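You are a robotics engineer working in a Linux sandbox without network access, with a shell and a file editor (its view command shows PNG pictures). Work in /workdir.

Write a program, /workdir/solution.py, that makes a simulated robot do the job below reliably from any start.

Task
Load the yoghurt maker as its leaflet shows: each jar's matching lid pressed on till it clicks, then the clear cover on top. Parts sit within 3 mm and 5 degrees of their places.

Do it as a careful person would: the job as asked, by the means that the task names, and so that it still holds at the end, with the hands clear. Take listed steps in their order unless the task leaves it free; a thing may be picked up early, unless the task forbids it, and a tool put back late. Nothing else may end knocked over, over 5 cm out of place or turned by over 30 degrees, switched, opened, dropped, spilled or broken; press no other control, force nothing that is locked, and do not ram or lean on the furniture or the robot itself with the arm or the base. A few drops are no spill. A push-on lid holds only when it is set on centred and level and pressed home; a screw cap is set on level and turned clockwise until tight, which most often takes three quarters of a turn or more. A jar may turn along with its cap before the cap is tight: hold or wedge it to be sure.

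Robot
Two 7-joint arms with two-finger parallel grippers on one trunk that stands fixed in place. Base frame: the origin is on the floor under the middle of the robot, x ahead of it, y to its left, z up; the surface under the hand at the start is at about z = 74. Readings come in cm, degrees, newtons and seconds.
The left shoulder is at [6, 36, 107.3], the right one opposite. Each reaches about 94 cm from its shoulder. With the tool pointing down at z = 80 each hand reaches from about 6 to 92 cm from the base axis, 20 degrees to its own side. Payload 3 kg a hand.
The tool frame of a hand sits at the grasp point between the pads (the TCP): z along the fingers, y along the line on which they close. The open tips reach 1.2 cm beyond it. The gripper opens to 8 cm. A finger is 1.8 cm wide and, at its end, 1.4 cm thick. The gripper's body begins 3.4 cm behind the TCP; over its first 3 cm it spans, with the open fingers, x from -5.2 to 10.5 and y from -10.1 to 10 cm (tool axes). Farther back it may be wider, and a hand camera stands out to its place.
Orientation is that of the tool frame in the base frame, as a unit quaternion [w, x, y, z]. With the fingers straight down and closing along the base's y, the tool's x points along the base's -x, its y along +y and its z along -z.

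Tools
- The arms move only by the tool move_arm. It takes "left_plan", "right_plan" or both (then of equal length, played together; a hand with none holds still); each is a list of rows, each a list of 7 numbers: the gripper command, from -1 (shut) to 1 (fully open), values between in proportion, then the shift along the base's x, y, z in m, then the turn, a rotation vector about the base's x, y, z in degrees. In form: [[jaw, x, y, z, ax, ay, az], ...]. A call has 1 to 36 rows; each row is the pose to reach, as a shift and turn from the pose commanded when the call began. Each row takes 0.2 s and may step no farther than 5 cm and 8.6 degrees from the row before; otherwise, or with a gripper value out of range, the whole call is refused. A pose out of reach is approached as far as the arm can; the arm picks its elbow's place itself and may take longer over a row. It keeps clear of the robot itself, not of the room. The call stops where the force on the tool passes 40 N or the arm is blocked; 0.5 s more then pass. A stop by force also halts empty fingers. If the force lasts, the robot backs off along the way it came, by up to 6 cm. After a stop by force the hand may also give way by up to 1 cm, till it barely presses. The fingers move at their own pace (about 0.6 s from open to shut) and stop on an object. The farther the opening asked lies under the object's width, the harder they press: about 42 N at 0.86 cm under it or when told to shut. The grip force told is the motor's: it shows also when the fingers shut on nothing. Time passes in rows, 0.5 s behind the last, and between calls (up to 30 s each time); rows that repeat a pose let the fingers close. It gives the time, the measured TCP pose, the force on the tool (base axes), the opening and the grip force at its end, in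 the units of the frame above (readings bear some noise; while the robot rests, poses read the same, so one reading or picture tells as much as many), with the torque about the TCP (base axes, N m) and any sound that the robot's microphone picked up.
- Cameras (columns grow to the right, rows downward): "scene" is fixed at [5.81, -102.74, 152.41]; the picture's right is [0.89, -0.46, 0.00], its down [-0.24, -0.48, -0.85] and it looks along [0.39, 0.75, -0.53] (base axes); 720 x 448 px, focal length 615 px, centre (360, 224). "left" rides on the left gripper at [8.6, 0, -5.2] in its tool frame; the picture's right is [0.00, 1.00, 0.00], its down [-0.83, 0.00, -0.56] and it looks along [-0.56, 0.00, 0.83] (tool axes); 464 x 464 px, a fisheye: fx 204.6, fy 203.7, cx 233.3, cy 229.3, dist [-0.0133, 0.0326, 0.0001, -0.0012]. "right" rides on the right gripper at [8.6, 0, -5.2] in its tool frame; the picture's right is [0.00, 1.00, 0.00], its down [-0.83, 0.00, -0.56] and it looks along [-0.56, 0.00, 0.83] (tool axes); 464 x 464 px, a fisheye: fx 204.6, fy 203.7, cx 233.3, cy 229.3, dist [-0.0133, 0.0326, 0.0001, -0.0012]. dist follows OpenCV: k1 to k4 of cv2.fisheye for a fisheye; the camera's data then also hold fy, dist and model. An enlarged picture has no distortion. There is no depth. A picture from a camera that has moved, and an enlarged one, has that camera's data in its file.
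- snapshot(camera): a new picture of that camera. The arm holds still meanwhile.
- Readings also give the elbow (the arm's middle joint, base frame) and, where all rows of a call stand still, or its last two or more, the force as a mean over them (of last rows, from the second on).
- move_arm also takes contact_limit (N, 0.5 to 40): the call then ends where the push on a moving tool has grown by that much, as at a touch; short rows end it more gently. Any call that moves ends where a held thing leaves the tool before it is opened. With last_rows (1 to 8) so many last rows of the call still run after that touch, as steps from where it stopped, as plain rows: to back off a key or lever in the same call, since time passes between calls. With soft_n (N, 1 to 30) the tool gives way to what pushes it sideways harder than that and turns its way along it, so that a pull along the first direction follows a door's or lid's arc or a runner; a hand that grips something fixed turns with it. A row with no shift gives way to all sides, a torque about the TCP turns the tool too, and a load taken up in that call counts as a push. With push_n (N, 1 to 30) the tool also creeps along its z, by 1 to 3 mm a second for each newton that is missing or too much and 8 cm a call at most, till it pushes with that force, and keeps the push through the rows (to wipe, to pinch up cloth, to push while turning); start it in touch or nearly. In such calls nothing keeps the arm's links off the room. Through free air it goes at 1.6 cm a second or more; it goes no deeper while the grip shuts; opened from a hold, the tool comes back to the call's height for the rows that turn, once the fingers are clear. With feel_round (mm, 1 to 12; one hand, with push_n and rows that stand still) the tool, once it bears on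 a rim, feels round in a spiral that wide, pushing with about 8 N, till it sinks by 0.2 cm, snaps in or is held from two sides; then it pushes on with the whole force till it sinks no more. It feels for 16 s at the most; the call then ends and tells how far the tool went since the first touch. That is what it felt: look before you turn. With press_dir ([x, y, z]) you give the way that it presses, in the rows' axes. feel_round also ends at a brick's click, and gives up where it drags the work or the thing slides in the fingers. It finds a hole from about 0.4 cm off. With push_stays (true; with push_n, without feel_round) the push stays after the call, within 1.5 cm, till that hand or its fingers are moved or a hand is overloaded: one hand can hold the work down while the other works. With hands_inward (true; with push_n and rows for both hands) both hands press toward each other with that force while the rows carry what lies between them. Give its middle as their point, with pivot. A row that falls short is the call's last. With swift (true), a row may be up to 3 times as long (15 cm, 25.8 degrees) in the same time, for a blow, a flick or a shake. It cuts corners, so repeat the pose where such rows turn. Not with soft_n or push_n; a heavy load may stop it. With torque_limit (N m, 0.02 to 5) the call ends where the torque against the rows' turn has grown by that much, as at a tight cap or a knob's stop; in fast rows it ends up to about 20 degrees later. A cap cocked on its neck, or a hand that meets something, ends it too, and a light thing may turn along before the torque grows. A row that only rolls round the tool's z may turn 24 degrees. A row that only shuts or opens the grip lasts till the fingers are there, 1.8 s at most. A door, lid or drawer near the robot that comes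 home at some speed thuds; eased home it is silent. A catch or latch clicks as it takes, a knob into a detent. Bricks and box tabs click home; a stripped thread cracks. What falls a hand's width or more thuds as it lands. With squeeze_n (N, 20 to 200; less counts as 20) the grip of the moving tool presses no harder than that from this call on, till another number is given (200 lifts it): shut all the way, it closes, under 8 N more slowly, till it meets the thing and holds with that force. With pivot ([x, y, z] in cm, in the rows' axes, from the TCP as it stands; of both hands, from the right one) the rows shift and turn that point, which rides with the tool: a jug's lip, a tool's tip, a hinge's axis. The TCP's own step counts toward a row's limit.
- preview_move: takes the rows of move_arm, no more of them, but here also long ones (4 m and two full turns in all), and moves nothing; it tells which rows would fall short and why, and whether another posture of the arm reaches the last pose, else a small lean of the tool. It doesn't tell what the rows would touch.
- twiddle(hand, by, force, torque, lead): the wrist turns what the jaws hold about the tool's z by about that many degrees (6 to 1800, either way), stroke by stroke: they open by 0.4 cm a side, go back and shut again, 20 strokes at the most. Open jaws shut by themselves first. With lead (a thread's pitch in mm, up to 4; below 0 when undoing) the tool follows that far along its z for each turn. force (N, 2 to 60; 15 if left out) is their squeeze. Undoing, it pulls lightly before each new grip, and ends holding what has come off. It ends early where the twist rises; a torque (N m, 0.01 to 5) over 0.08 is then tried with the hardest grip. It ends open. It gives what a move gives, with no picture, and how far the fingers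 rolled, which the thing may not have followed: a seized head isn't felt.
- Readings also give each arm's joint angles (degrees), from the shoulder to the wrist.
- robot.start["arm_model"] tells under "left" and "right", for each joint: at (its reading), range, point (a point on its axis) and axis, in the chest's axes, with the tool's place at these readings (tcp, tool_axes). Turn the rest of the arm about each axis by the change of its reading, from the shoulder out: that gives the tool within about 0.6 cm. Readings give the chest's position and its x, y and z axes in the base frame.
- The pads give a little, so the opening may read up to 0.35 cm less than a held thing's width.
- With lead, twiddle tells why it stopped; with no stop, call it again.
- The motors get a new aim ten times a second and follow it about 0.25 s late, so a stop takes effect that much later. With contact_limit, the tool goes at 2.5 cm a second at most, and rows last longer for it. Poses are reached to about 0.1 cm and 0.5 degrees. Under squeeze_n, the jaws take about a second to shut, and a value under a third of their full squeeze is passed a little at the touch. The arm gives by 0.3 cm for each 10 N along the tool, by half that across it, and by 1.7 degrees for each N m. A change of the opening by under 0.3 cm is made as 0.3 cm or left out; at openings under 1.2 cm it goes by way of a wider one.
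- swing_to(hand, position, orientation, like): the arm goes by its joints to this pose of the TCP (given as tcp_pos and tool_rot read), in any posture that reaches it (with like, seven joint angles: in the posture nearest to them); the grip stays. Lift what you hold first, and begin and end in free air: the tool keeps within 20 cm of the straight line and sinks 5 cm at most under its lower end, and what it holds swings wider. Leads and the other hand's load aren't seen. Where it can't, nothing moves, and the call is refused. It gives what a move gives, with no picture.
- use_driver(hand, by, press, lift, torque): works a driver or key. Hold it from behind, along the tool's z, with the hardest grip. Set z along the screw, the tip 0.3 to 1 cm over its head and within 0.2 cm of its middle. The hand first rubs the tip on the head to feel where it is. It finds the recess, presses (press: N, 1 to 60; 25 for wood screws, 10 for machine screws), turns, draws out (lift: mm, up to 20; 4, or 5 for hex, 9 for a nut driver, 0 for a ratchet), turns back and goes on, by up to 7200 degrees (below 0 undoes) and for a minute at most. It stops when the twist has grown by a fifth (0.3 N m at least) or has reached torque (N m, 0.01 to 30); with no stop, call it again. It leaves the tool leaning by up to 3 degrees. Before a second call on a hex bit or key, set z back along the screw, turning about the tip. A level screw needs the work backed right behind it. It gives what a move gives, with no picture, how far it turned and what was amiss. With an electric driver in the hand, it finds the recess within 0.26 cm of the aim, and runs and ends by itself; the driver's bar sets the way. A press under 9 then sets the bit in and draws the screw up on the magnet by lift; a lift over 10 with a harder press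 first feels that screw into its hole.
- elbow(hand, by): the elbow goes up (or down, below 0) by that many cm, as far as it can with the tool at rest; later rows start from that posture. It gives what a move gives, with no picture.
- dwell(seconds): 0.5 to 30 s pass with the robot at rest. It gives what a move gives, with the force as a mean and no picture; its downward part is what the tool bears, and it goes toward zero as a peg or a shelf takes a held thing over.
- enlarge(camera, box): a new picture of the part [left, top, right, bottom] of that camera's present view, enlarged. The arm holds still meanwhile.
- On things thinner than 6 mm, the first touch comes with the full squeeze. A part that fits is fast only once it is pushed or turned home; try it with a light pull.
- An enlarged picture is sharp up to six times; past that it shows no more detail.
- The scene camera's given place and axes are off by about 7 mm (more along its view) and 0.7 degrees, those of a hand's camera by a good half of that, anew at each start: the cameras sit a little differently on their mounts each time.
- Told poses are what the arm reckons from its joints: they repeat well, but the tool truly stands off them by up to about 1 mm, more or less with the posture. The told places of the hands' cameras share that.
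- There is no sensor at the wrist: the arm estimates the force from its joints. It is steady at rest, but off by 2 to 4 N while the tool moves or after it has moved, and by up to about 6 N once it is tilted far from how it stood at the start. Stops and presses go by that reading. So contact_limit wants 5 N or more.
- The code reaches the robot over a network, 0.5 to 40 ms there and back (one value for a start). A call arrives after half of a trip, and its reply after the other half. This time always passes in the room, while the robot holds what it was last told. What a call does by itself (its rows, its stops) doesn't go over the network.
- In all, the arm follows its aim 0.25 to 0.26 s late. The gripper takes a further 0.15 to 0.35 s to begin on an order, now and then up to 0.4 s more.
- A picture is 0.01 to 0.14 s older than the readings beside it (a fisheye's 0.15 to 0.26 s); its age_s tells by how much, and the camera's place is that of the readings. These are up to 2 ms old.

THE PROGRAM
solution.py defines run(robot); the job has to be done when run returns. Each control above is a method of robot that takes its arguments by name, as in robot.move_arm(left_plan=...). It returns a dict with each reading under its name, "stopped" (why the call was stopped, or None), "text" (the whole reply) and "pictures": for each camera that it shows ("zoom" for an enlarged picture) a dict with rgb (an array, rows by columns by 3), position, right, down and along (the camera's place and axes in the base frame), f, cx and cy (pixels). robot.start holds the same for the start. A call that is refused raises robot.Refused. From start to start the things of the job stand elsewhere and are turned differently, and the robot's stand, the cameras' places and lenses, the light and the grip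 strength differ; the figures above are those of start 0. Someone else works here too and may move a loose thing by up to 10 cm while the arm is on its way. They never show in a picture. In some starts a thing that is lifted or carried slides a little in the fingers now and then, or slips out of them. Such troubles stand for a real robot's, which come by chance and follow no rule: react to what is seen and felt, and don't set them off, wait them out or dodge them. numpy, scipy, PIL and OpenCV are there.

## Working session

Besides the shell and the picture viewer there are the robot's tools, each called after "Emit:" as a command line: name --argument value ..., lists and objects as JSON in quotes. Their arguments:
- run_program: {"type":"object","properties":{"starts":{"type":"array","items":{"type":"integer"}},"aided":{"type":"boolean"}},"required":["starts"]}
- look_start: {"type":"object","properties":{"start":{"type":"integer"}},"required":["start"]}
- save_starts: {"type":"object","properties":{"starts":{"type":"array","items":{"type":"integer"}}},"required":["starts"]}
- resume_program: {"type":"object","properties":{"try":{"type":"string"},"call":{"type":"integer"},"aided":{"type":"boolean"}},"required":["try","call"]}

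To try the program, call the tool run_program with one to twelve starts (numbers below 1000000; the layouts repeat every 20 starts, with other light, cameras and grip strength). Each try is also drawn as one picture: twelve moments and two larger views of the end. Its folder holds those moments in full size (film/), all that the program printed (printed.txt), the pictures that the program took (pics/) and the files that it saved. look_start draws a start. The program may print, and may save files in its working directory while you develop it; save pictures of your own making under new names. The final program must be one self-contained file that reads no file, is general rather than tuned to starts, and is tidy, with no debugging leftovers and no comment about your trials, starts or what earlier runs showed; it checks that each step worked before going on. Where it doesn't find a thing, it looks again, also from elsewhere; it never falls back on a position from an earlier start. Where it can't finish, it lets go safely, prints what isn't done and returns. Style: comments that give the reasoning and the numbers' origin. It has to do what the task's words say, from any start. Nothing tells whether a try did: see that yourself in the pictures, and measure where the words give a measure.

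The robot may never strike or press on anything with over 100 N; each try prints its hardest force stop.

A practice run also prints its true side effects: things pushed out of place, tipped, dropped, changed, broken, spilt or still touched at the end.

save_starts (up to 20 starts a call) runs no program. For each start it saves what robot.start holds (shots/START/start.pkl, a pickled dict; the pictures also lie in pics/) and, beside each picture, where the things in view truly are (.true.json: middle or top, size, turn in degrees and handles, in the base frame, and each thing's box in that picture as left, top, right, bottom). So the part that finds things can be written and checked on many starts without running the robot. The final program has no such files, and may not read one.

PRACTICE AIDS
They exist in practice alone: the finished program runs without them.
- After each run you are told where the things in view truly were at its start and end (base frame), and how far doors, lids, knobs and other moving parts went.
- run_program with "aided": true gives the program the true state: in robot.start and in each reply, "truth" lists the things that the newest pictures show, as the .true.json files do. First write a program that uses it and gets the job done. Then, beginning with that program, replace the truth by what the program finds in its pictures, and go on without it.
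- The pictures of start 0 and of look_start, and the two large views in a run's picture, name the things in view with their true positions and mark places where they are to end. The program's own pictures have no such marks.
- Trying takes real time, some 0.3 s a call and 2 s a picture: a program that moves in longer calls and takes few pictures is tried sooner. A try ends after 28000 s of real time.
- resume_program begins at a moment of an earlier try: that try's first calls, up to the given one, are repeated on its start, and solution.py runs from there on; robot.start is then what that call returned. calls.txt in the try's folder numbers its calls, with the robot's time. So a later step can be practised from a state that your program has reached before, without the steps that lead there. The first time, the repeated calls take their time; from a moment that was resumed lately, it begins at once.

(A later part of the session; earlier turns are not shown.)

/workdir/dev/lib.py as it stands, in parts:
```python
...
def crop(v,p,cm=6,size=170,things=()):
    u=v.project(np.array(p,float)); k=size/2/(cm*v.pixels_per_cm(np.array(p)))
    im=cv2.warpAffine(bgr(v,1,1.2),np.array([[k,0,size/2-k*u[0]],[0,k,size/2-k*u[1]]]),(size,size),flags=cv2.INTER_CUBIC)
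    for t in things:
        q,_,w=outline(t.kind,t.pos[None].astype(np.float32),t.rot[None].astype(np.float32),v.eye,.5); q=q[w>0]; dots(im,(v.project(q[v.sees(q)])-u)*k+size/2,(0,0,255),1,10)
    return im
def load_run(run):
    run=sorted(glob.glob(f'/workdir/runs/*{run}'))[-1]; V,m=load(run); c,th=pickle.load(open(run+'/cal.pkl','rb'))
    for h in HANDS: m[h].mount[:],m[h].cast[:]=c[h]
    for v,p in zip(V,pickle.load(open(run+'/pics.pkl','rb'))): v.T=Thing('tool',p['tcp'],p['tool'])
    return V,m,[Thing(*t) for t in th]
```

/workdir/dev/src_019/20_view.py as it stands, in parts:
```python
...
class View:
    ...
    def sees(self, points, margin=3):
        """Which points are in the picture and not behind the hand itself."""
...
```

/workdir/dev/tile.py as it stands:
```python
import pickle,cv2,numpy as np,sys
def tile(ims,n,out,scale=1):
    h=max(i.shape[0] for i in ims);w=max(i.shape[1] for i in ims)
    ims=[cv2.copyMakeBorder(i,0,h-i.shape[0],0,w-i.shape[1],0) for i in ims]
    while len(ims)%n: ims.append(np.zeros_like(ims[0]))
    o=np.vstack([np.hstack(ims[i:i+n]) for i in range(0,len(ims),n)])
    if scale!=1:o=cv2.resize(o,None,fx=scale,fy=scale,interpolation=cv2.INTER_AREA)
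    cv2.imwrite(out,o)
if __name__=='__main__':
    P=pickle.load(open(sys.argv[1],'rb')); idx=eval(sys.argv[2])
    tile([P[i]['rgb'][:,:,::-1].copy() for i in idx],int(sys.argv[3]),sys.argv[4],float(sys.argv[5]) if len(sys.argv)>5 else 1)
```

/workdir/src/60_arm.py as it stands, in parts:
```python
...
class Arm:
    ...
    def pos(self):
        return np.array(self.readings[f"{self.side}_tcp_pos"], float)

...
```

Emit:
run_program --starts '[200,206,208,210,215,216,217,219,203,209,204,212]'

```text
start 200: the program ran to its end; ended at 641 s after 448 calls; force stops 0; side effects: none; picture: runs/020_start200/film.png
truly, at the start (base frame, cm): yoghurt maker middle [68.9, -8.8, 77.5], turned -102.0 degrees; white yoghurt jar middle [65.1, 29.9, 78.3], turned -30.0 degrees; white yoghurt jar middle [81.2, 9.2, 78.3], turned -75.0 degrees; pink yoghurt jar middle [66.0, 19.4, 78.3], turned -102.0 degrees; pink yoghurt jar middle [65.3, 10.5, 78.3], turned -16.0 degrees; green yoghurt jar middle [80.1, 16.9, 78.3], turned -102.0 degrees; green yoghurt jar middle [52.1, 21.5, 78.3], turned -103.0 degrees; clear cover middle [63.4, -34.4, 79.1], turned -102.0 degrees; white jar lid middle [52.7, -13.4, 75.8], turned -19.0 degrees; white jar lid middle [52.3, 10.0, 75.8], turned -102.0 degrees; pink jar lid middle [45.1, -26.7, 75.8], turned 137.0 degrees; pink jar lid middle [53.3, -2.9, 75.8], turned -102.0 degrees; green jar lid middle [40.3, -37.9, 75.8], turned 29.0 degrees; green jar lid middle [46.9, 1.2, 75.8], turned -6.0 degrees; long wooden board middle [62.0, -7.4, 74.6], turned -102.0 degrees; red napkin middle [81.5, -43.8, 76.5], its own corners [[88.1, -35.7, 74.2], [79.9, -40.4, 74.1], [77.8, -54.5, 74.1], [87.6, -41.0,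 74.1]], 17% lying open
truly, at the end (base frame, cm): yoghurt maker middle [68.9, -8.8, 77.5], turned -102.0 degrees; white yoghurt jar middle [66.9, -0.7, 80.5], turned -69.0 degrees; white yoghurt jar middle [74.1, -2.2, 80.5], turned -87.0 degrees; pink yoghurt jar middle [65.2, -8.1, 80.5], turned -92.0 degrees; pink yoghurt jar middle [72.5, -9.6, 80.5], turned -36.0 degrees; green yoghurt jar middle [63.7, -15.3, 80.5], turned -142.0 degrees; green yoghurt jar middle [71.0, -17.0, 80.5], turned -113.0 degrees; clear cover middle [68.9, -8.8, 83.1], turned -102.0 degrees; white jar lid middle [66.9, -0.7, 83.2], turned 11.0 degrees; white jar lid middle [74.1, -2.2, 83.2], turned -113.0 degrees; pink jar lid middle [72.5, -9.6, 83.2], turned 157.0 degrees; pink jar lid middle [65.2, -8.1, 83.2], turned -122.0 degrees; green jar lid middle [63.7, -15.3, 83.2], turned 50.0 degrees; green jar lid middle [71.0, -17.0, 83.2], turned 5.0 degrees
c448 Done: six jars, six clicked lids and the cover.

start 206: the program ran to its end; ended at 714 s after 506 calls; force stops 0; side effects: none; picture: runs/020_start206/film.png
truly, at the start (base frame, cm): yoghurt maker middle [76.4, 11.0, 77.5], turned -76.0 degrees; white yoghurt jar middle [64.1, 43.7, 78.3], turned -27.0 degrees; white yoghurt jar middle [60.1, 11.3, 78.3], turned -69.0 degrees; pink yoghurt jar middle [58.3, 34.8, 78.3], turned -76.0 degrees; pink yoghurt jar middle [66.7, 33.3, 78.3], turned 97.0 degrees; green yoghurt jar middle [75.4, 39.0, 78.3], turned -76.0 degrees; green yoghurt jar middle [60.4, 26.3, 78.3], turned -76.0 degrees; clear cover middle [82.7, -14.5, 79.1], turned -76.0 degrees; white jar lid middle [57.0, -9.3, 75.8], turned 22.0 degrees; white jar lid middle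 [52.9, 21.6, 75.8], turned -157.0 degrees; pink jar lid middle [69.0, -10.0, 75.8], turned -165.0 degrees; pink jar lid middle [50.3, 29.7, 75.8], turned -113.0 degrees; green jar lid middle [67.2, -27.6, 75.8], turned -166.0 degrees; green jar lid middle [57.7, 3.4, 75.8], turned -162.0 degrees; long wooden board middle [69.6, 9.3, 74.6], turned -76.0 degrees; green tea glass middle [93.8, 50.8, 78.3], turned -76.0 degrees
truly, at the end (base frame, cm): yoghurt maker middle [76.5, 11.0, 77.5], turned -76.0 degrees; white yoghurt jar middle [78.4, 19.2, 80.5], turned -77.0 degrees; white yoghurt jar middle [71.0, 17.4, 80.5], turned -79.0 degrees; pink yoghurt jar middle [72.8, 10.1, 80.5], turned -96.0 degrees; pink yoghurt jar middle [80.1, 11.8, 80.5], turned 48.0 degrees; green yoghurt jar middle [74.6, 2.8, 80.5], turned -96.0 degrees; green yoghurt jar middle [81.9, 4.5, 80.5], turned -147.0 degrees; clear cover middle [76.4, 11.0, 83.1], turned -76.0 degrees; white jar lid middle [71.0, 17.4, 83.2], turned 41.0 degrees; white jar lid middle [78.4, 19.2, 83.2], turned -157.0 degrees; pink jar lid middle [72.8, 10.1, 83.2], turned 155.0 degrees; pink jar lid middle [80.1, 11.8, 83.2], turned -133.0 degrees; green jar lid middle [74.6, 2.8, 83.2], turned -126.0 degrees; green jar lid middle [81.9, 4.5, 83.2], turned -148.0 degrees
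c225 Looking again: the green lid isn't where it was
c506 Done: six jars, six clicked lids and the cover.

start 208: the program ran to its end; ended at 690 s after 504 calls; force stops 0; side effects: none; picture: runs/020_start208/film.png
truly, at the start (base frame, cm): yoghurt maker middle [76.0, 18.2, 77.5], turned -77.0 degrees; white yoghurt jar middle [55.0, 48.6, 78.3], turned 92.0 degrees; white yoghurt jar middle [74.2, 36.1, 78.3], turned -80.0 degrees; pink yoghurt jar middle [63.7, 51.3, 78.3], turned 79.0 degrees; pink yoghurt jar middle [67.4, 35.7, 78.3], turned -84.0 degrees; green yoghurt jar middle [76.0, 45.8, 78.3], turned -16.0 degrees; green yoghurt jar middle [58.2, 40.0, 78.3], turned -129.0 degrees; clear cover middle [76.4, -9.1, 79.1], turned -80.0 degrees; white jar lid middle [61.9, 8.8, 75.8], turned 11.0 degrees; white jar lid middle [50.0, 24.8, 75.8], turned -127.0 degrees; pink jar lid middle [64.5, -11.2, 75.8], turned 3.0 degrees; pink jar lid middle [60.0, 20.7, 75.8], turned 107.0 degrees; green jar lid middle [55.0, -22.2, 75.8], turned -68.0 degrees; green jar lid middle [50.2, 13.9, 75.8], turned -68.0 degrees; long wooden board middle [65.0, 15.6, 74.6], turned -80.0 degrees
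truly, at the end (base frame, cm): yoghurt maker middle [76.0, 18.2, 77.5], turned -77.0 degrees; white yoghurt jar middle [70.7, 24.6, 80.5], turned 62.0 degrees; white yoghurt jar middle [78.0, 26.4, 80.5], turned -140.0 degrees; pink yoghurt jar middle [72.3, 17.4, 80.5], turned 48.0 degrees; pink yoghurt jar middle [79.6, 19.0, 80.5], turned -94.0 degrees; green yoghurt jar middle [74.1, 10.0, 80.5], turned 21.0 degrees; green yoghurt jar middle [81.3, 11.8, 80.5], turned 151.0 degrees; clear cover middle [76.0, 18.1, 83.1], turned -76.0 degrees; white jar lid middle [70.7, 24.6, 83.2], turned 1.0 degrees; white jar lid middle [78.0, 26.4, 83.2], turned -137.0 degrees; pink jar lid middle [72.3, 17.4, 83.2], turned -28.0 degrees; pink jar lid middle [79.6, 19.0, 83.2], turned 97.0 degrees; green jar lid middle [74.1, 10.0, 83.2], turned -38.0 degrees; green jar lid middle [81.3, 11.8, 83.2], turned -57.0 degrees
c149 Looking again: the green jar isn't where it was
c504 Done: six jars, six clicked lids and the cover.

start 210: the program ran to its end; ended at 735 s after 506 calls; force stops 0; side effects: none; picture: runs/020_start210/film.png
truly, at the start (base frame, cm): yoghurt maker middle [68.2, -0.1, 77.5], turned -90.0 degrees; white yoghurt jar middle [75.3, 34.5, 78.3], turned -90.0 degrees; white yoghurt jar middle [57.2, 26.1, 78.3], turned 69.0 degrees; pink yoghurt jar middle [67.0, 35.6, 78.3], turned 20.0 degrees; pink yoghurt jar middle [45.8, 13.8, 78.3], turned 164.0 degrees; green yoghurt jar middle [74.0, 27.4, 78.3], turned -90.0 degrees; green yoghurt jar middle [74.6, 19.8, 78.3], turned 123.0 degrees; clear cover middle [68.0, -26.3, 79.1], turned -90.0 degrees; white jar lid middle [51.6, -14.5, 75.8], turned -90.0 degrees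; white jar lid middle [49.1, 5.5, 75.8], turned 87.0 degrees; pink jar lid middle [51.5, -23.0, 75.8], turned -90.0 degrees; pink jar lid middle [47.3, 23.4, 75.8], turned -81.0 degrees; green jar lid middle [53.5, -39.1, 75.7], turned -158.0 degrees; green jar lid middle [54.0, -4.9, 75.8], turned 22.0 degrees; long wooden board middle [61.2, -0.1, 74.6], turned -90.0 degrees
truly, at the end (base frame, cm): yoghurt maker middle [68.3, -0.1, 77.5], turned -91.0 degrees; white yoghurt jar middle [64.7, 7.5, 80.5], turned -79.0 degrees; white yoghurt jar middle [72.2, 7.4, 80.5], turned 30.0 degrees; pink yoghurt jar middle [64.6, 0.0, 80.5], turned 10.0 degrees; pink yoghurt jar middle [72.0, -0.1, 80.5], turned 144.0 degrees; green yoghurt jar middle [64.5, -7.5, 80.5], turned 180.0 degrees; green yoghurt jar middle [71.9, -7.5, 80.5], turned 22.0 degrees; clear cover middle [68.4, 0.0, 83.1], turned -90.0 degrees; white jar lid middle [64.7, 7.5, 83.2], turned -80.0 degrees; white jar lid middle [72.2, 7.4, 83.2], turned 97.0 degrees; pink jar lid middle [64.6, 0.0, 83.2], turned -71.0 degrees; pink jar lid middle [72.0, -0.1, 83.2], turned -101.0 degrees; green jar lid middle [64.5, -7.5, 83.2], turned -16.0 degrees; green jar lid middle [71.9, -7.5, 83.2], turned 52.0 degrees
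c200 Looking again: the white jar isn't where it was
c506 Done: six jars, six clicked lids and the cover.

start 215: the program ran to its end; ended at 721 s after 512 calls; force stops 0; side effects: none; picture: runs/020_start215/film.png
truly, at the start (base frame, cm): yoghurt maker middle [74.1, 1.8, 77.5], turned -9.0 degrees; white yoghurt jar middle [71.7, 28.6, 78.3], turned 153.0 degrees; white yoghurt jar middle [79.8, 14.7, 78.3], turned -94.0 degrees; pink yoghurt jar middle [62.7, 28.7, 78.3], turned -172.0 degrees; pink yoghurt jar middle [71.1, 15.3, 78.3], turned -94.0 degrees; green yoghurt jar middle [83.1, 23.2, 78.3], turned 141.0 degrees; green yoghurt jar middle [54.8, 21.3, 78.3], turned 149.0 degrees; clear cover middle [71.0, -29.7, 79.1], turned -94.0 degrees; white jar lid middle [64.5, -12.9, 75.8], turned -174.0 degrees; white jar lid middle [54.1, 10.9, 75.8], turned -37.0 degrees; pink jar lid middle [51.3, -24.9, 75.8], turned -154.0 degrees; pink jar lid middle [50.8, 1.9, 75.8], turned -80.0 degrees; green jar lid middle [54.5, -39.1, 75.8], turned 68.0 degrees; green jar lid middle [56.0, -8.3, 75.8], turned -94.0 degrees; long wooden board middle [65.9, -3.0, 74.6], turned -94.0 degrees
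truly, at the end (base frame, cm): yoghurt maker middle [74.1, 1.8, 77.5], turned -10.0 degrees; white yoghurt jar middle [67.4, 6.7, 80.5], turned 133.0 degrees; white yoghurt jar middle [66.1, -0.7, 80.5], turned 6.0 degrees; pink yoghurt jar middle [73.5, -1.9, 80.5], turned 138.0 degrees; pink yoghurt jar middle [74.7, 5.5, 80.5], turned -94.0 degrees; green yoghurt jar middle [82.1, 4.3, 80.5], turned 151.0 degrees; green yoghurt jar middle [80.8, -3.2, 80.5], turned 121.0 degrees; clear cover middle [74.1, 1.8, 83.1], turned -10.0 degrees; white jar lid middle [66.1, -0.7, 83.2], turned 136.0 degrees; white jar lid middle [67.4, 6.7, 83.2], turned -48.0 degrees; pink jar lid middle [73.5, -1.9, 83.2], turned -134.0 degrees; pink jar lid middle [74.7, 5.5, 83.2], turned -80.0 degrees; green jar lid middle [80.8, -3.2, 83.2], turned 49.0 degrees; green jar lid middle [82.1, 4.3, 83.2], turned -137.0 degrees
c70 Looking again: the green jar isn't where it was
c512 Done: six jars, six clicked lids and the cover.

start 216: the program ran to its end; ended at 695 s after 506 calls; force stops 0; side effects: none; picture: runs/020_start216/film.png
truly, at the start (base frame, cm): yoghurt maker middle [51.1, 5.4, 77.5], turned -90.0 degrees; white yoghurt jar middle [37.5, 35.6, 78.3], turned 46.0 degrees; white yoghurt jar middle [56.8, 24.1, 78.3], turned -90.0 degrees; pink yoghurt jar middle [51.3, 42.1, 78.3], turned 143.0 degrees; pink yoghurt jar middle [48.0, 24.1, 78.3], turned -90.0 degrees; green yoghurt jar middle [56.8, 32.9, 78.3], turned -90.0 degrees; green yoghurt jar middle [37.0, 22.6, 78.3], turned -146.0 degrees; clear cover middle [51.1, -20.8, 79.1], turned -90.0 degrees; white jar lid middle [30.5, -9.0, 75.8], turned 44.0 degrees; white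 jar lid middle [27.5, 19.5, 75.8], turned 103.0 degrees; pink jar lid middle [34.6, -17.6, 75.8], turned -90.0 degrees; pink jar lid middle [27.4, 0.4, 75.8], turned -1.0 degrees; green jar lid middle [28.7, -33.5, 75.5], turned 79.0 degrees; green jar lid middle [34.6, -0.6, 75.8], turned -90.0 degrees; long wooden board middle [44.1, 5.4, 74.6], turned -90.0 degrees; yoghurt maker leaflet middle [79.4, 7.2, 87.3], turned -100.0 degrees
truly, at the end (base frame, cm): yoghurt maker middle [51.2, 5.3, 77.5], turned -90.0 degrees; white yoghurt jar middle [47.4, 12.8, 80.5], turned 6.0 degrees; white yoghurt jar middle [55.0, 12.9, 80.5], turned -90.0 degrees; pink yoghurt jar middle [47.4, 5.3, 80.5], turned 123.0 degrees; pink yoghurt jar middle [54.9, 5.4, 80.5], turned -111.0 degrees; green yoghurt jar middle [54.9, -2.2, 80.5], turned -130.0 degrees; green yoghurt jar middle [47.4, -2.1, 80.5], turned -166.0 degrees; clear cover middle [51.1, 5.4, 83.1], turned -90.0 degrees; white jar lid middle [47.4, 12.8, 83.2], turned 72.0 degrees; white jar lid middle [55.0, 12.9, 83.2], turned 74.0 degrees; pink jar lid middle [47.4, 5.3, 83.2], turned -100.0 degrees; pink jar lid middle [54.9, 5.4, 83.2], turned -21.0 degrees; green jar lid middle [47.4, -2.1, 83.2], turned 150.0 degrees; green jar lid middle [54.9, -2.2, 83.2], turned -92.0 degrees; crank knob middle [58.0, -43.6, 75.7], turned -90.0 degrees; mill drawer middle [58.2, -53.1, 75.7], turned -90.0 degrees
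c420 Looking again: stopped in row 15 (left hand): the arm was blocked; the commanded pose is now the measured one
c505 Done: six jars, six clicked lids and the cover.

start 217: the program ran to its end; ended at 915 s after 632 calls; force stops 0; side effects: none; picture: runs/020_start217/film.png
truly, at the start (base frame, cm): yoghurt maker middle [70.6, 19.2, 77.5], turned -78.0 degrees; white yoghurt jar middle [55.8, 46.3, 78.3], turned 95.0 degrees; white yoghurt jar middle [72.3, 38.7, 78.3], turned -78.0 degrees; pink yoghurt jar middle [67.4, 56.0, 78.3], turned 62.0 degrees; pink yoghurt jar middle [64.5, 38.6, 78.3], turned 147.0 degrees; green yoghurt jar middle [70.5, 47.3, 78.3], turned -78.0 degrees; green yoghurt jar middle [44.9, 39.7, 78.3], turned 26.0 degrees; clear cover middle [75.9, -6.4, 79.1], turned -78.0 degrees; white jar lid middle [59.5, 1.6, 75.8], turned -74.0 degrees; white jar lid middle [49.4, 25.7, 75.8], turned -88.0 degrees; pink jar lid middle [55.0, -8.3, 75.8], turned -95.0 degrees; pink jar lid middle [55.8, 18.8, 75.8], turned -147.0 degrees; green jar lid middle [65.7, -21.7, 75.7], turned 161.0 degrees; green jar lid middle [55.7, 10.0, 75.8], turned -78.0 degrees; long wooden board middle [63.7, 17.8, 74.6], turned -78.0 degrees; red napkin middle [96.2, -7.7, 76.5], its own corners [[99.0, 2.3, 74.2], [93.4, -5.2, 74.1], [97.2, -19.0, 74.1], [100.7, -2.6, 74.1]], 17% lying open
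truly, at the end (base frame, cm): yoghurt maker middle [70.6, 19.2, 77.5], turned -78.0 degrees; white yoghurt jar middle [72.8, 27.4, 80.5], turned 45.0 degrees; white yoghurt jar middle [65.4, 25.8, 80.5], turned -129.0 degrees; pink yoghurt jar middle [67.0, 18.4, 80.5], turned 22.0 degrees; pink yoghurt jar middle [74.3, 20.0, 80.5], turned 127.0 degrees; green yoghurt jar middle [68.4, 11.2, 80.5], turned -45.0 degrees; green yoghurt jar middle [75.8, 12.6, 80.5], turned -4.0 degrees; clear cover middle [70.6, 19.2, 83.1], turned -78.0 degrees; white jar lid middle [65.4, 25.8, 83.2], turned -94.0 degrees; white jar lid middle [72.8, 27.4, 83.2], turned -108.0 degrees; pink jar lid middle [67.0, 18.4, 83.2], turned -85.0 degrees; pink jar lid middle [74.3, 20.0, 83.2], turned -177.0 degrees; green jar lid middle [68.4, 11.2, 83.2], turned -137.0 degrees; green jar lid middle [75.8, 12.6, 83.2], turned -88.0 degrees
c473 Looking again: the green lid doesn't go home
c632 Done: six jars, six clicked lids and the cover.

start 219: the program ran to its end; ended at 1097 s after 841 calls; force stops 0; side effects: none; picture: runs/020_start219/film.png
truly, at the start (base frame, cm): yoghurt maker middle [60.8, 8.7, 77.5], turned -103.0 degrees; white yoghurt jar middle [62.0, 41.3, 78.3], turned 29.0 degrees; white yoghurt jar middle [49.9, 23.7, 78.3], turned -72.0 degrees; pink yoghurt jar middle [75.8, 41.2, 78.3], turned -137.0 degrees; pink yoghurt jar middle [60.0, 28.6, 78.3], turned -117.0 degrees; green yoghurt jar middle [72.5, 34.2, 78.3], turned -103.0 degrees; green yoghurt jar middle [42.0, 29.7, 78.3], turned 89.0 degrees; clear cover middle [54.8, -16.8, 79.1], turned -103.0 degrees; white jar lid middle [41.4, -1.6, 75.8], turned -103.0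 degrees; white jar lid middle [45.9, 37.2, 75.8], turned 0.0 degrees; pink jar lid middle [37.2, -9.6, 75.8], turned -55.0 degrees; pink jar lid middle [45.3, 14.9, 75.8], turned -103.0 degrees; green jar lid middle [35.3, -26.0, 75.5], turned 128.0 degrees; green jar lid middle [43.4, 6.6, 75.8], turned -103.0 degrees; red napkin middle [72.2, -26.4, 76.5], its own corners [[79.0, -18.6, 74.2], [70.7, -23.0, 74.1], [68.2, -37.1, 74.1], [78.4, -23.8, 74.1]], 17% lying open; yoghurt maker leaflet middle [90.5, 4.5, 87.3], turned -103.0 degrees
truly, at the end (base frame, cm): yoghurt maker middle [60.8, 8.7, 77.5], turned -103.0 degrees; white yoghurt jar middle [62.8, 0.5, 80.5], turned -51.0 degrees; white yoghurt jar middle [55.5, 2.2, 80.5], turned -82.0 degrees; pink yoghurt jar middle [58.8, 16.9, 80.5], turned -158.0 degrees; pink yoghurt jar middle [66.2, 15.2, 80.5], turned -159.0 degrees; green yoghurt jar middle [64.4, 7.9, 80.5], turned 176.0 degrees; green yoghurt jar middle [57.1, 9.5, 80.5], turned 50.0 degrees; clear cover middle [54.8, -16.8, 79.1], turned -103.0 degrees; white jar lid middle [62.8, 0.5, 83.2], turned -113.0 degrees; white jar lid middle [55.5, 2.2, 83.2], turned -50.0 degrees; pink jar lid middle [58.8, 16.9, 83.2], turned -56.0 degrees; pink jar lid middle [66.2, 15.2, 83.2], turned -124.0 degrees; green jar lid middle [35.3, -26.0, 75.5], turned 128.0 degrees; green jar lid middle [64.4, 7.9, 83.2], turned -123.0 degrees; crank knob middle [55.7, -40.4, 75.7], turned -104.0 degrees; mill drawer middle [53.7, -49.7, 75.7], turned -104.0 degrees
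c106 Looking again: the pink jar isn't where it was
c509 Looking again: no lid that is due was found where it can be gripped
c563 Looking again: no lid that is due was found where it can be gripped
c618 Looking again: no lid that is due was found where it can be gripped
c673 Looking again: no lid that is due was found where it can be gripped
c728 Looking again: no lid that is due was found where it can be gripped
c783 Looking again: no lid that is due was found where it can be gripped
c841 Not done: the green lid isn't in its place; the cover isn't in its place

start 203: the program ran to its end; ended at 1728 s after 984 calls; force stops 0; side effects: none; picture: runs/020_start203/film.png
truly, at the start (base frame, cm): yoghurt maker middle [70.7, -0.1, 77.5], turned 7.0 degrees; white yoghurt jar middle [64.3, 34.1, 78.3], turned 16.0 degrees; white yoghurt jar middle [82.2, 18.3, 77.4], turned 90.0 degrees; pink yoghurt jar middle [54.9, 33.6, 78.3], turned -6.0 degrees; pink yoghurt jar middle [66.4, 15.6, 78.3], turned 164.0 degrees; green yoghurt jar middle [72.3, 30.4, 78.3], turned -85.0 degrees; green yoghurt jar middle [49.0, 3.7, 78.3], turned 38.0 degrees; clear cover middle [71.0, -23.6, 79.1], turned -85.0 degrees; white jar lid middle [53.6, -13.2, 75.8], turned -85.0 degrees; white jar lid middle [45.2, 11.9, 75.8], turned -159.0 degrees; pink jar lid middle [50.2, -23.1, 75.8], turned -145.0 degrees; pink jar lid middle [45.5, 26.1, 75.8], turned 65.0 degrees; green jar lid middle [49.3, -37.0, 75.5], turned -137.0 degrees; green jar lid middle [50.0, -4.5, 75.8], turned -94.0 degrees; crank knob middle [79.7, -45.7, 75.7], turned -85.0 degrees; green tea glass middle [93.1, 38.6, 78.3], turned -85.0 degrees
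truly, at the end (base frame, cm): yoghurt maker middle [70.7, -0.1, 77.5], turned 7.0 degrees; white yoghurt jar middle [71.1, -3.9, 80.5], turned -5.0 degrees; white yoghurt jar middle [83.2, 11.3, 76.6], turned -109.0 degrees; pink yoghurt jar middle [77.7, 4.5, 80.5], turned -15.0 degrees; pink yoghurt jar middle [78.5, -3.0, 80.5], turned -148.0 degrees; green yoghurt jar middle [72.3, 30.4, 78.3], turned -85.0 degrees; green yoghurt jar middle [49.0, 3.7, 78.3], turned 38.0 degrees; clear cover middle [71.0, -23.6, 79.1], turned -85.0 degrees; white jar lid middle [53.6, -13.2, 75.8], turned -85.0 degrees; white jar lid middle [45.2, 11.9, 75.8], turned -159.0 degrees; pink jar lid middle [50.2, -23.1, 75.8], turned -145.0 degrees; pink jar lid middle [45.5, 26.1, 75.8], turned 65.0 degrees; green jar lid middle [49.3, -37.0, 75.5], turned -137.0 degrees; green jar lid middle [50.0, -4.5, 75.8], turned -94.0 degrees
c101 Looking again: the pink jar isn't where it was
c203 Looking again: stopped in row 7 (left hand): the held thing left the tool; the commanded pose is now the measured one
c319 Looking again: the white jar isn't where it was
c468 Looking again: stopped in row 5 (left hand): the held thing left the tool; the commanded pose is now the measured one
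c552 Looking again: no jar that is due was found where it can be gripped
c636 Looking again: no jar that is due was found where it can be gripped
c720 Looking again: no jar that is due was found where it can be gripped
c812 Looking again: the white jar isn't where it was
c897 Looking again: no jar that is due was found where it can be gripped
c981 Looking again: no jar that is due was found where it can be gripped
c984 Not done: the white jar isn't in its place; the white jar isn't in its place; the white jar isn't in its place; the white lid isn't in its place; the

start 209: the program ran to its end; ended at 618 s after 446 calls; force stops 0; side effects: none; picture: runs/020_start209/film.png
truly, at the start (base frame, cm): yoghurt maker middle [63.6, -9.8, 77.5], turned -94.0 degrees; white yoghurt jar middle [44.3, 21.4, 78.3], turned -36.0 degrees; white yoghurt jar middle [72.9, 6.7, 78.3], turned 179.0 degrees; pink yoghurt jar middle [56.9, 22.1, 78.3], turned -93.0 degrees; pink yoghurt jar middle [61.4, 13.6, 78.3], turned -152.0 degrees; green yoghurt jar middle [71.2, 17.3, 78.3], turned -94.0 degrees; green yoghurt jar middle [50.2, 11.0, 78.3], turned -34.0 degrees; clear cover middle [61.7, -35.9, 79.1], turned -94.0 degrees; white jar lid middle [46.1, -23.0, 75.8], turned -94.0 degrees; white jar lid middle [41.3, 8.7, 75.8], turned 149.0 degrees; pink jar lid middle [41.8, -31.6, 75.8], turned -71.0 degrees; pink jar lid middle [41.6, -1.2, 75.8], turned 142.0 degrees; green jar lid middle [40.7, -42.1, 75.8], turned -47.0 degrees; green jar lid middle [42.5, -14.4, 75.8], turned 99.0 degrees; long wooden board middle [56.6, -9.2, 74.6], turned -94.0 degrees; red napkin middle [80.9, -42.6, 76.5], its own corners [[86.3, -33.7, 74.2],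 [78.9, -39.5, 74.1], [78.8, -53.8, 74.1], [86.6, -39.0, 74.1]], 17% lying open
truly, at the end (base frame, cm): yoghurt maker middle [63.7, -9.7, 77.5], turned -94.0 degrees; white yoghurt jar middle [60.5, -1.9, 80.5], turned -57.0 degrees; white yoghurt jar middle [68.0, -2.4, 80.5], turned -161.0 degrees; pink yoghurt jar middle [59.9, -9.4, 80.5], turned -114.0 degrees; pink yoghurt jar middle [67.4, -9.9, 80.5], turned 178.0 degrees; green yoghurt jar middle [59.4, -16.9, 80.5], turned -123.0 degrees; green yoghurt jar middle [66.8, -17.5, 80.5], turned -44.0 degrees; clear cover middle [63.6, -9.6, 83.1], turned -94.0 degrees; white jar lid middle [60.5, -1.9, 83.2], turned -85.0 degrees; white jar lid middle [68.0, -2.4, 83.2], turned 129.0 degrees; pink jar lid middle [59.9, -9.4, 83.2], turned -50.0 degrees; pink jar lid middle [67.4, -9.9, 83.2], turned 132.0 degrees; green jar lid middle [59.4, -16.9, 83.2], turned -6.0 degrees; green jar lid middle [66.8, -17.5, 83.2], turned 99.0 degrees
c446 Done: six jars, six clicked lids and the cover.

start 204: the program ran to its end; ended at 607 s after 438 calls; force stops 0; side effects: none; picture: runs/020_start204/film.png
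truly, at the start (base frame, cm): yoghurt maker middle [73.8, 12.3, 77.5], turned -82.0 degrees; white yoghurt jar middle [65.1, 48.7, 78.3], turned -166.0 degrees; white yoghurt jar middle [76.1, 29.6, 78.3], turned 103.0 degrees; pink yoghurt jar middle [63.0, 39.1, 78.3], turned 175.0 degrees; pink yoghurt jar middle [68.0, 30.4, 78.3], turned -82.0 degrees; green yoghurt jar middle [77.1, 40.4, 78.3], turned -58.0 degrees; green yoghurt jar middle [59.3, 29.2, 78.3], turned -82.0 degrees; clear cover middle [77.4, -13.6, 79.1], turned -82.0 degrees; white jar lid middle [59.4, -4.3, 75.8], turned -82.0 degrees; white jar lid middle [49.8, 24.8, 75.8], turned 170.0 degrees; pink jar lid middle [54.6, -16.0, 75.8], turned -168.0 degrees; pink jar lid middle [54.4, 12.5, 75.8], turned -163.0 degrees; green jar lid middle [60.1, -26.6, 75.8], turned 46.0 degrees; green jar lid middle [58.3, 4.1, 75.8], turned -82.0 degrees; long wooden board middle [66.8, 11.4, 74.6], turned -82.0 degrees
truly, at the end (base frame, cm): yoghurt maker middle [73.8, 12.3, 77.5], turned -82.0 degrees; white yoghurt jar middle [69.1, 19.3, 80.5], turned 155.0 degrees; white yoghurt jar middle [76.6, 20.3, 80.5], turned 104.0 degrees; pink yoghurt jar middle [70.1, 11.8, 80.5], turned 145.0 degrees; pink yoghurt jar middle [77.5, 12.9, 80.5], turned -102.0 degrees; green yoghurt jar middle [71.1, 4.4, 80.5], turned -58.0 degrees; green yoghurt jar middle [78.5, 5.4, 80.5], turned -122.0 degrees; clear cover middle [73.7, 12.4, 83.1], turned -82.0 degrees; white jar lid middle [69.1, 19.3, 83.2], turned -92.0 degrees; white jar lid middle [76.6, 20.3, 83.2], turned 151.0 degrees; pink jar lid middle [70.1, 11.8, 83.2], turned -148.0 degrees; pink jar lid middle [77.5, 12.9, 83.2], turned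 -163.0 degrees; green jar lid middle [71.1, 4.4, 83.2], turned 84.0 degrees; green jar lid middle [78.5, 5.4, 83.2], turned -81.0 degrees
c438 Done: six jars, six clicked lids and the cover.

start 212: the program ran to its end; ended at 676 s after 467 calls; force stops 0; side effects: none; picture: runs/020_start212/film.png
truly, at the start (base frame, cm): yoghurt maker middle [67.7, -2.4, 77.5], turned -102.0 degrees; white yoghurt jar middle [71.3, 33.5, 78.3], turned 40.0 degrees; white yoghurt jar middle [86.7, 12.3, 76.5], turned 85.0 degrees; pink yoghurt jar middle [52.0, 30.1, 78.3], turned -20.0 degrees; pink yoghurt jar middle [52.7, 22.5, 78.3], turned 66.0 degrees; green yoghurt jar middle [81.8, 23.0, 78.3], turned -41.0 degrees; green yoghurt jar middle [69.0, 19.3, 78.3], turned 80.0 degrees; clear cover middle [62.2, -28.0, 79.1], turned -102.0 degrees; white jar lid middle [48.6, -13.1, 75.8], turned -102.0 degrees; white jar lid middle [47.9, 13.9, 75.8], turned 43.0 degrees; pink jar lid middle [44.1, -23.5, 75.8], turned 106.0 degrees; pink jar lid middle [47.6, 5.4, 75.8], turned 170.0 degrees; green jar lid middle [38.3, -35.5, 75.6], turned -179.0 degrees; green jar lid middle [52.6, -4.9, 75.8], turned 71.0 degrees; long wooden board middle [60.9, -0.9, 74.6], turned -102.0 degrees; red napkin middle [80.4, -37.3, 76.5], its own corners [[86.9, -29.3, 74.2], [78.8, -34.0, 74.1], [76.7, -48.1, 74.1], [86.5, -34.6, 74.1]], 17% lying open
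truly, at the end (base frame, cm): yoghurt maker middle [67.8, -2.4, 77.5], turned -102.0 degrees; white yoghurt jar middle [73.1, 4.2, 80.5], turned -20.0 degrees; white yoghurt jar middle [65.7, 5.8, 80.5], turned -48.0 degrees; pink yoghurt jar middle [64.1, -1.5, 80.5], turned -29.0 degrees; pink yoghurt jar middle [71.4, -3.1, 80.5], turned 86.0 degrees; green yoghurt jar middle [70.0, -10.4, 80.5], turned -101.0 degrees; green yoghurt jar middle [62.5, -8.9, 80.5], turned 40.0 degrees; clear cover middle [67.8, -2.4, 83.1], turned -102.0 degrees; white jar lid middle [65.7, 5.8, 83.2], turned -92.0 degrees; white jar lid middle [73.1, 4.2, 83.2], turned 23.0 degrees; pink jar lid middle [64.1, -1.5, 83.2], turned 115.0 degrees; pink jar lid middle [71.4, -3.1, 83.2], turned 160.0 degrees; green jar lid middle [62.5, -8.9, 83.2], turned 158.0 degrees; green jar lid middle [70.0, -10.4, 83.2], turned 101.0 degrees; crank knob middle [64.3, -51.8, 75.7], turned -102.0 degrees
c467 Done: six jars, six clicked lids and the cover.
```

```bash
cd /workdir; grep "leaflet" runs/020*/log.txt runs/016_start19/log.txt runs/019_start103/log.txt| cut -c6-150; echo; grep -B14 -A3 "blocked" runs/020_start216/log.txt | cut -c1-200 | head -40; echo; grep -B32 "doesn't go home" runs/020_start217/log.txt | cut -c1-220
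```

```text
020_start200/log.txt:c59 p16 t62 find_leaflet <leaflet [ 90.49 -22.81  80.08] lean 58.0 yaw -100.8 s0.71>
020_start200/log.txt:c59 p16 t62 read_leaflet [white, white, pink, pink, green, green]
020_start203/log.txt:c57 p16 t60 find_leaflet <leaflet [93.58 -3.31 79.98] lean 59.1 yaw -76.9 s0.36>
020_start203/log.txt:c57 p16 t60 read_leaflet [white, white, white, white, pink, pink]
020_start204/log.txt:c57 p16 t62 find_leaflet <leaflet [98.94  2.94 79.96] lean 59.5 yaw -84.5 s0.80>
020_start204/log.txt:c57 p16 t62 read_leaflet [white, white, pink, pink, green, green]
020_start206/log.txt:c60 p16 t68 find_leaflet <leaflet [99.13  6.82 80.06] lean 58.8 yaw -86.3 s0.86>
020_start206/log.txt:c60 p16 t68 read_leaflet [white, white, pink, pink, green, green]
020_start208/log.txt:c59 p16 t64 find_leaflet <leaflet [94.8   9.84 80.03] lean 59.1 yaw -85.0 s0.81>
020_start208/log.txt:c59 p16 t64 read_leaflet [white, white, pink, pink, green, green]
020_start209/log.txt:c59 p16 t62 find_leaflet <leaflet [ 80.92 -18.42  80.03] lean 59.0 yaw -99.2 s0.81>
020_start209/log.txt:c59 p16 t62 read_leaflet [white, white, pink, pink, green, green]
020_start210/log.txt:c58 p16 t63 find_leaflet <leaflet [ 91.1  -10.53  80.03] lean 59.5 yaw -84.0 s0.77>
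020_start210/log.txt:c58 p16 t63 read_leaflet [white, white, pink, pink, green, green]
020_start212/log.txt:c58 p16 t61 find_leaflet <leaflet [ 87.03 -14.4   79.96] lean 59.2 yaw -109.5 s0.81>
020_start212/log.txt:c58 p16 t61 read_leaflet [white, white, pink, pink, green, green]
020_start215/log.txt:c58 p16 t63 find_leaflet <leaflet [ 93.81 -15.33  80.02] lean 58.9 yaw -102.0 s0.84>
020_start215/log.txt:c58 p16 t63 read_leaflet [white, white, pink, pink, green, green]
020_start216/log.txt:c59 p16 t63 find_leaflet <leaflet [70.82 -5.08 80.04] lean 58.9 yaw -99.4 s0.83>
020_start216/log.txt:c59 p16 t63 read_leaflet [white, white, pink, pink, green, green]
020_start217/log.txt:c60 p16 t66 find_leaflet <leaflet [94.93 10.46 79.98] lean 59.7 yaw -77.8 s0.75>
020_start217/log.txt:c60 p16 t66 read_leaflet [white, white, pink, pink, green, green]
020_start219/log.txt:c59 p16 t63 find_leaflet <leaflet [ 80.46 -10.88  80.02] lean 58.8 yaw -101.2 s0.40>
020_start219/log.txt:c59 p16 t63 read_leaflet [pink, pink, green, green, white, white]
016_start19/log.txt:c1 p0 t0   TRUTH yoghurt maker leaflet [90.50, 4.50, 87.30] -103.00 0
016_start19/log.txt:c61 p16 t65 find_leaflet <leaflet [ 80.63 -10.96  79.91] lean 58.9 yaw -100.8 s0.41>
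016_start19/log.txt:c61 p16 t65 read_leaflet [pink, pink, green, green, white, white]
019_start103/log.txt:c57 p16 t60 find_leaflet <leaflet [94.39 -7.09 79.99] lean 59.3 yaw -77.1 s0.80>
019_start103/log.txt:c57 p16 t60 read_leaflet [white, white, pink, pink, green, green]

c400 p90 t562 take <hold <green lid [0.53 0.   1.57] lean 165.2 yaw 145.6 s0.75> gap 5.42 F25.7>
c403 p91 t568 measure None <green lid [0.62 0.01 1.64] lean 164.8 yaw 145.5 s0.79> <green lid [47.44 -2.16 87.48] lean 0.1 yaw -6.8 s0.79> 5.42
c404 p92 t568   standing <green seated jar [47.37 -2.2  77.45] lean 0.0 yaw 0.0 s0.67>
c404 p92 t568 aim <green lid [47.37 -2.2  82.55] lean 0.0 yaw 0.0 s0.00>
c408 p92 t576   reply move_arm stopped in row 17 (left hand): the force on the tool changed by as much as was asked; the  []
c408 p92 t576 lower None <green lid [47.42 -2.2  82.58] lean 0.1 yaw -6.8 s0.79> [47.54 -2.32 84.32] 5.42
c411 p93 t579   standing <green seated jar [47.43 -2.07 77.45] lean 0.0 yaw 0.0 s0.33>
c411 p93 t579   standing <green lid [47.46 -2.13 82.55] lean 0.0 yaw 0.0 s0.68>
c412 p93 t579 confirmed <carry left green lid [47.37 -2.2  84.05] [-40.  -0.   0.] -> [47.37 -2.2  84.05] [-40.  -0.   0.] c0.5>
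c414 p94 t580   standing <green seated jar [47.41 -2.05 77.45] lean 0.0 yaw 0.0 s0.26>
c414 p94 t580   standing <green lid [47.46 -2.1  82.55] lean 0.0 yaw 0.0 s0.64>
c417 p94 t588   reply move_arm stopped in row 19 (left hand): the force on the tool changed by as much as was asked; the  [heard: snap]
c417 p94 t588 press True
c420 p94 t593   elbow move_arm [6.71, 59.21, 130.29] [-105.   52.  125.  132.  -40.   86.   33.] [ 48.  35. 113.]
c420 p94 t593   reply move_arm stopped in row 15 (left hand): the arm was blocked; the commanded pose is now the measured []
c420 p94 t593 PRINT Looking again: stopped in row 15 (left hand): the arm was blocked; the commanded pose is now the measured one
c421 p94 t598   untwist left [-105.   52.  125.  132.  -40.   86.   33.] [  1. -25.   0. 135.   1.  70.  -2.] [ 0.05 -0.05  0.01]
c442 p100 t617   untwist right [  9. -28.  18. 158.  20.  60.  33.] [ 28. -27.  -2. 158.  10.  57.  41.] [-0.01  0.02  0.01]
c457 p104 t632   untwist right [ 29. -29. -27. 132. -13.  74.   9.] [ -2. -25.  -0. 132.   0.  73.  -3.] [-0.01  0.01 -0.04]

c429 p98 t598 confirmed <carry left green lid [ 58.79 -12.98  78.34] [ 82. -39. -13.] -> [68.11 10.84 84.31] [50. 50.  0.] c15.2>
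c433 p99 t602   reply preview_move  [left hand would fall short: row 3 (row 3: joint 7 at its end (1 is at the shoulder); short by 0.7 cm and 30.0 degrees; another posture of the arm reaches the last pose)]
c434 p100 t602   standing <green lid [ 58.83 -13.42  75.2 ] lean 0.0 yaw 90.0 s0.18>
c434 p100 t602 hunt <lid [ 59.12 -13.42  77.58] lean 87.4 yaw -65.3 s0.58>
c434 p100 t602 look_closely <green lid [ 59.14 -14.69  77.68] lean 93.0 yaw -80.4 s0.64>
c437 p100 t608 confirmed <carry right green lid [ 59.06 -12.94  78.05] [ 83. -37. -13.] -> [68.1  10.7  84.28] [60. 55.  0.] c14.4>
c441 p101 t618   standing <green lid [ 59.15 -14.67  77.68] lean 93.0 yaw -80.4 s0.49>
c443 p101 t622 take <hold <green lid [1.08 0.   1.31] lean 124.9 yaw 163.5 s0.64> gap 5.46 F32.8>
c446 p102 t628 measure None <green lid [1.23 0.   1.15] lean 127.4 yaw 164.2 s0.60> <green lid [68.26 10.97 87.49] lean 2.4 yaw 69.7 s0.60> 5.46
c447 p103 t628   standing <green seated jar [68.4  11.21 77.45] lean 0.0 yaw 0.0 s0.48>
c447 p103 t628 aim <green lid [68.4  11.21 82.55] lean 0.0 yaw 0.0 s0.00>
c451 p103 t635   reply move_arm stopped in row 13 (right hand): the force on the tool changed by as much as was asked; the []
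c451 p103 t635 lower None <green lid [68.42 11.31 83.68] lean 0.1 yaw 69.7 s0.60> [68.34 11.16 85.35] 5.46
c452 p104 t635 measure None <green lid [ 1.34 -0.04  1.14] lean 128.6 yaw 164.8 s0.50> <green lid [68.42 11.22 83.6 ] lean 1.2 yaw 69.6 s0.50> 5.46
c454 p105 t637 measure None <green lid [ 1.39 -0.01  1.13] lean 129.1 yaw 165.0 s0.58> <green lid [68.34 11.16 87.38] lean 1.6 yaw 69.5 s0.58> 5.46
c455 p106 t637   standing <green seated jar [68.41 11.22 77.45] lean 0.0 yaw 0.0 s0.51>
c455 p106 t637 aim <green lid [68.41 11.22 82.55] lean 0.0 yaw 0.0 s0.00>
c459 p106 t644   reply move_arm stopped in row 13 (right hand): the force on the tool changed by as much as was asked; the []
c459 p106 t644 lower None <green lid [68.37 11.19 83.56] lean 0.2 yaw 69.6 s0.58> [68.36 11.19 85.35] 5.46
c460 p107 t644 measure None <green lid [ 1.3  -0.05  1.16] lean 130.1 yaw 165.4 s0.47> <green lid [68.44 11.23 83.61] lean 1.1 yaw 69.5 s0.47> 5.46
c461 p107 t661   reply move_arm  [the right tool went since the first touch: [0.03, -0.3, -0.1]]
c461 p107 t661 feel_in None <green lid [68.54 10.95 83.5 ] lean 1.3 yaw 68.4 s0.47> [68.45 10.9  85.24] 5.46
c462 p108 t661 measure None <green lid [ 1.26 -0.01  1.09] lean 130.0 yaw 165.5 s0.51> <green lid [68.48 10.95 83.57] lean 1.3 yaw 68.3 s0.51> 5.46
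c464 p109 t663 measure None <green lid [ 1.23 -0.03  1.12] lean 130.4 yaw 165.7 s0.61> <green lid [68.38 10.97 87.07] lean 1.2 yaw 69.3 s0.61> 5.46
c465 p110 t663   standing <green seated jar [68.5  11.14 77.45] lean 0.0 yaw 0.0 s0.46>
c465 p110 t663 aim <green lid [68.5  11.14 82.55] lean 0.0 yaw 0.0 s0.00>
c469 p110 t670   reply move_arm stopped in row 13 (right hand): the force on the tool changed by as much as was asked; the []
c469 p110 t670 lower None <green lid [68.53 11.17 83.59] lean 1.3 yaw 69.4 s0.61> [68.46 11.1  85.25] 5.46
c470 p111 t670 measure None <green lid [ 1.21 -0.02  1.13] lean 130.3 yaw 165.7 s0.49> <green lid [68.53 11.19 83.6 ] lean 1.3 yaw 69.4 s0.49> 5.46
c471 p111 t687   reply move_arm  [the right tool went since the first touch: [0.06, -0.34, -0.01]]
c471 p111 t687 feel_in None <green lid [68.59 10.8  83.56] lean 1.8 yaw 68.2 s0.49> [68.51 10.7  85.21] 5.46
c472 p112 t687 measure None <green lid [ 1.21 -0.    1.07] lean 130.2 yaw 165.5 s0.53> <green lid [68.55 10.77 83.6 ] lean 1.7 yaw 68.3 s0.53> 5.46
c473 p112 t689 PRINT Looking again: the green lid doesn't go home
```

```bash
cd /workdir && cat > dev/t47.py <<'E'
from lib import *
ims=[]
for run in ('020_start219','020_start203'):
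    V,m,F=load_run(run); lf=F[2]
    vs=[v for v in V[:10] if v.sees(lf.pos[None])[0]]
    ims+=([crop(v,lf.pos,12,300,[lf]) for v in vs]+[np.zeros((300,300,3),np.uint8)]*10)[:10]
tile(ims,5,'dev/a.png')
E
timeout 100 python3 dev/t47.py
```

```text
(no output)
```

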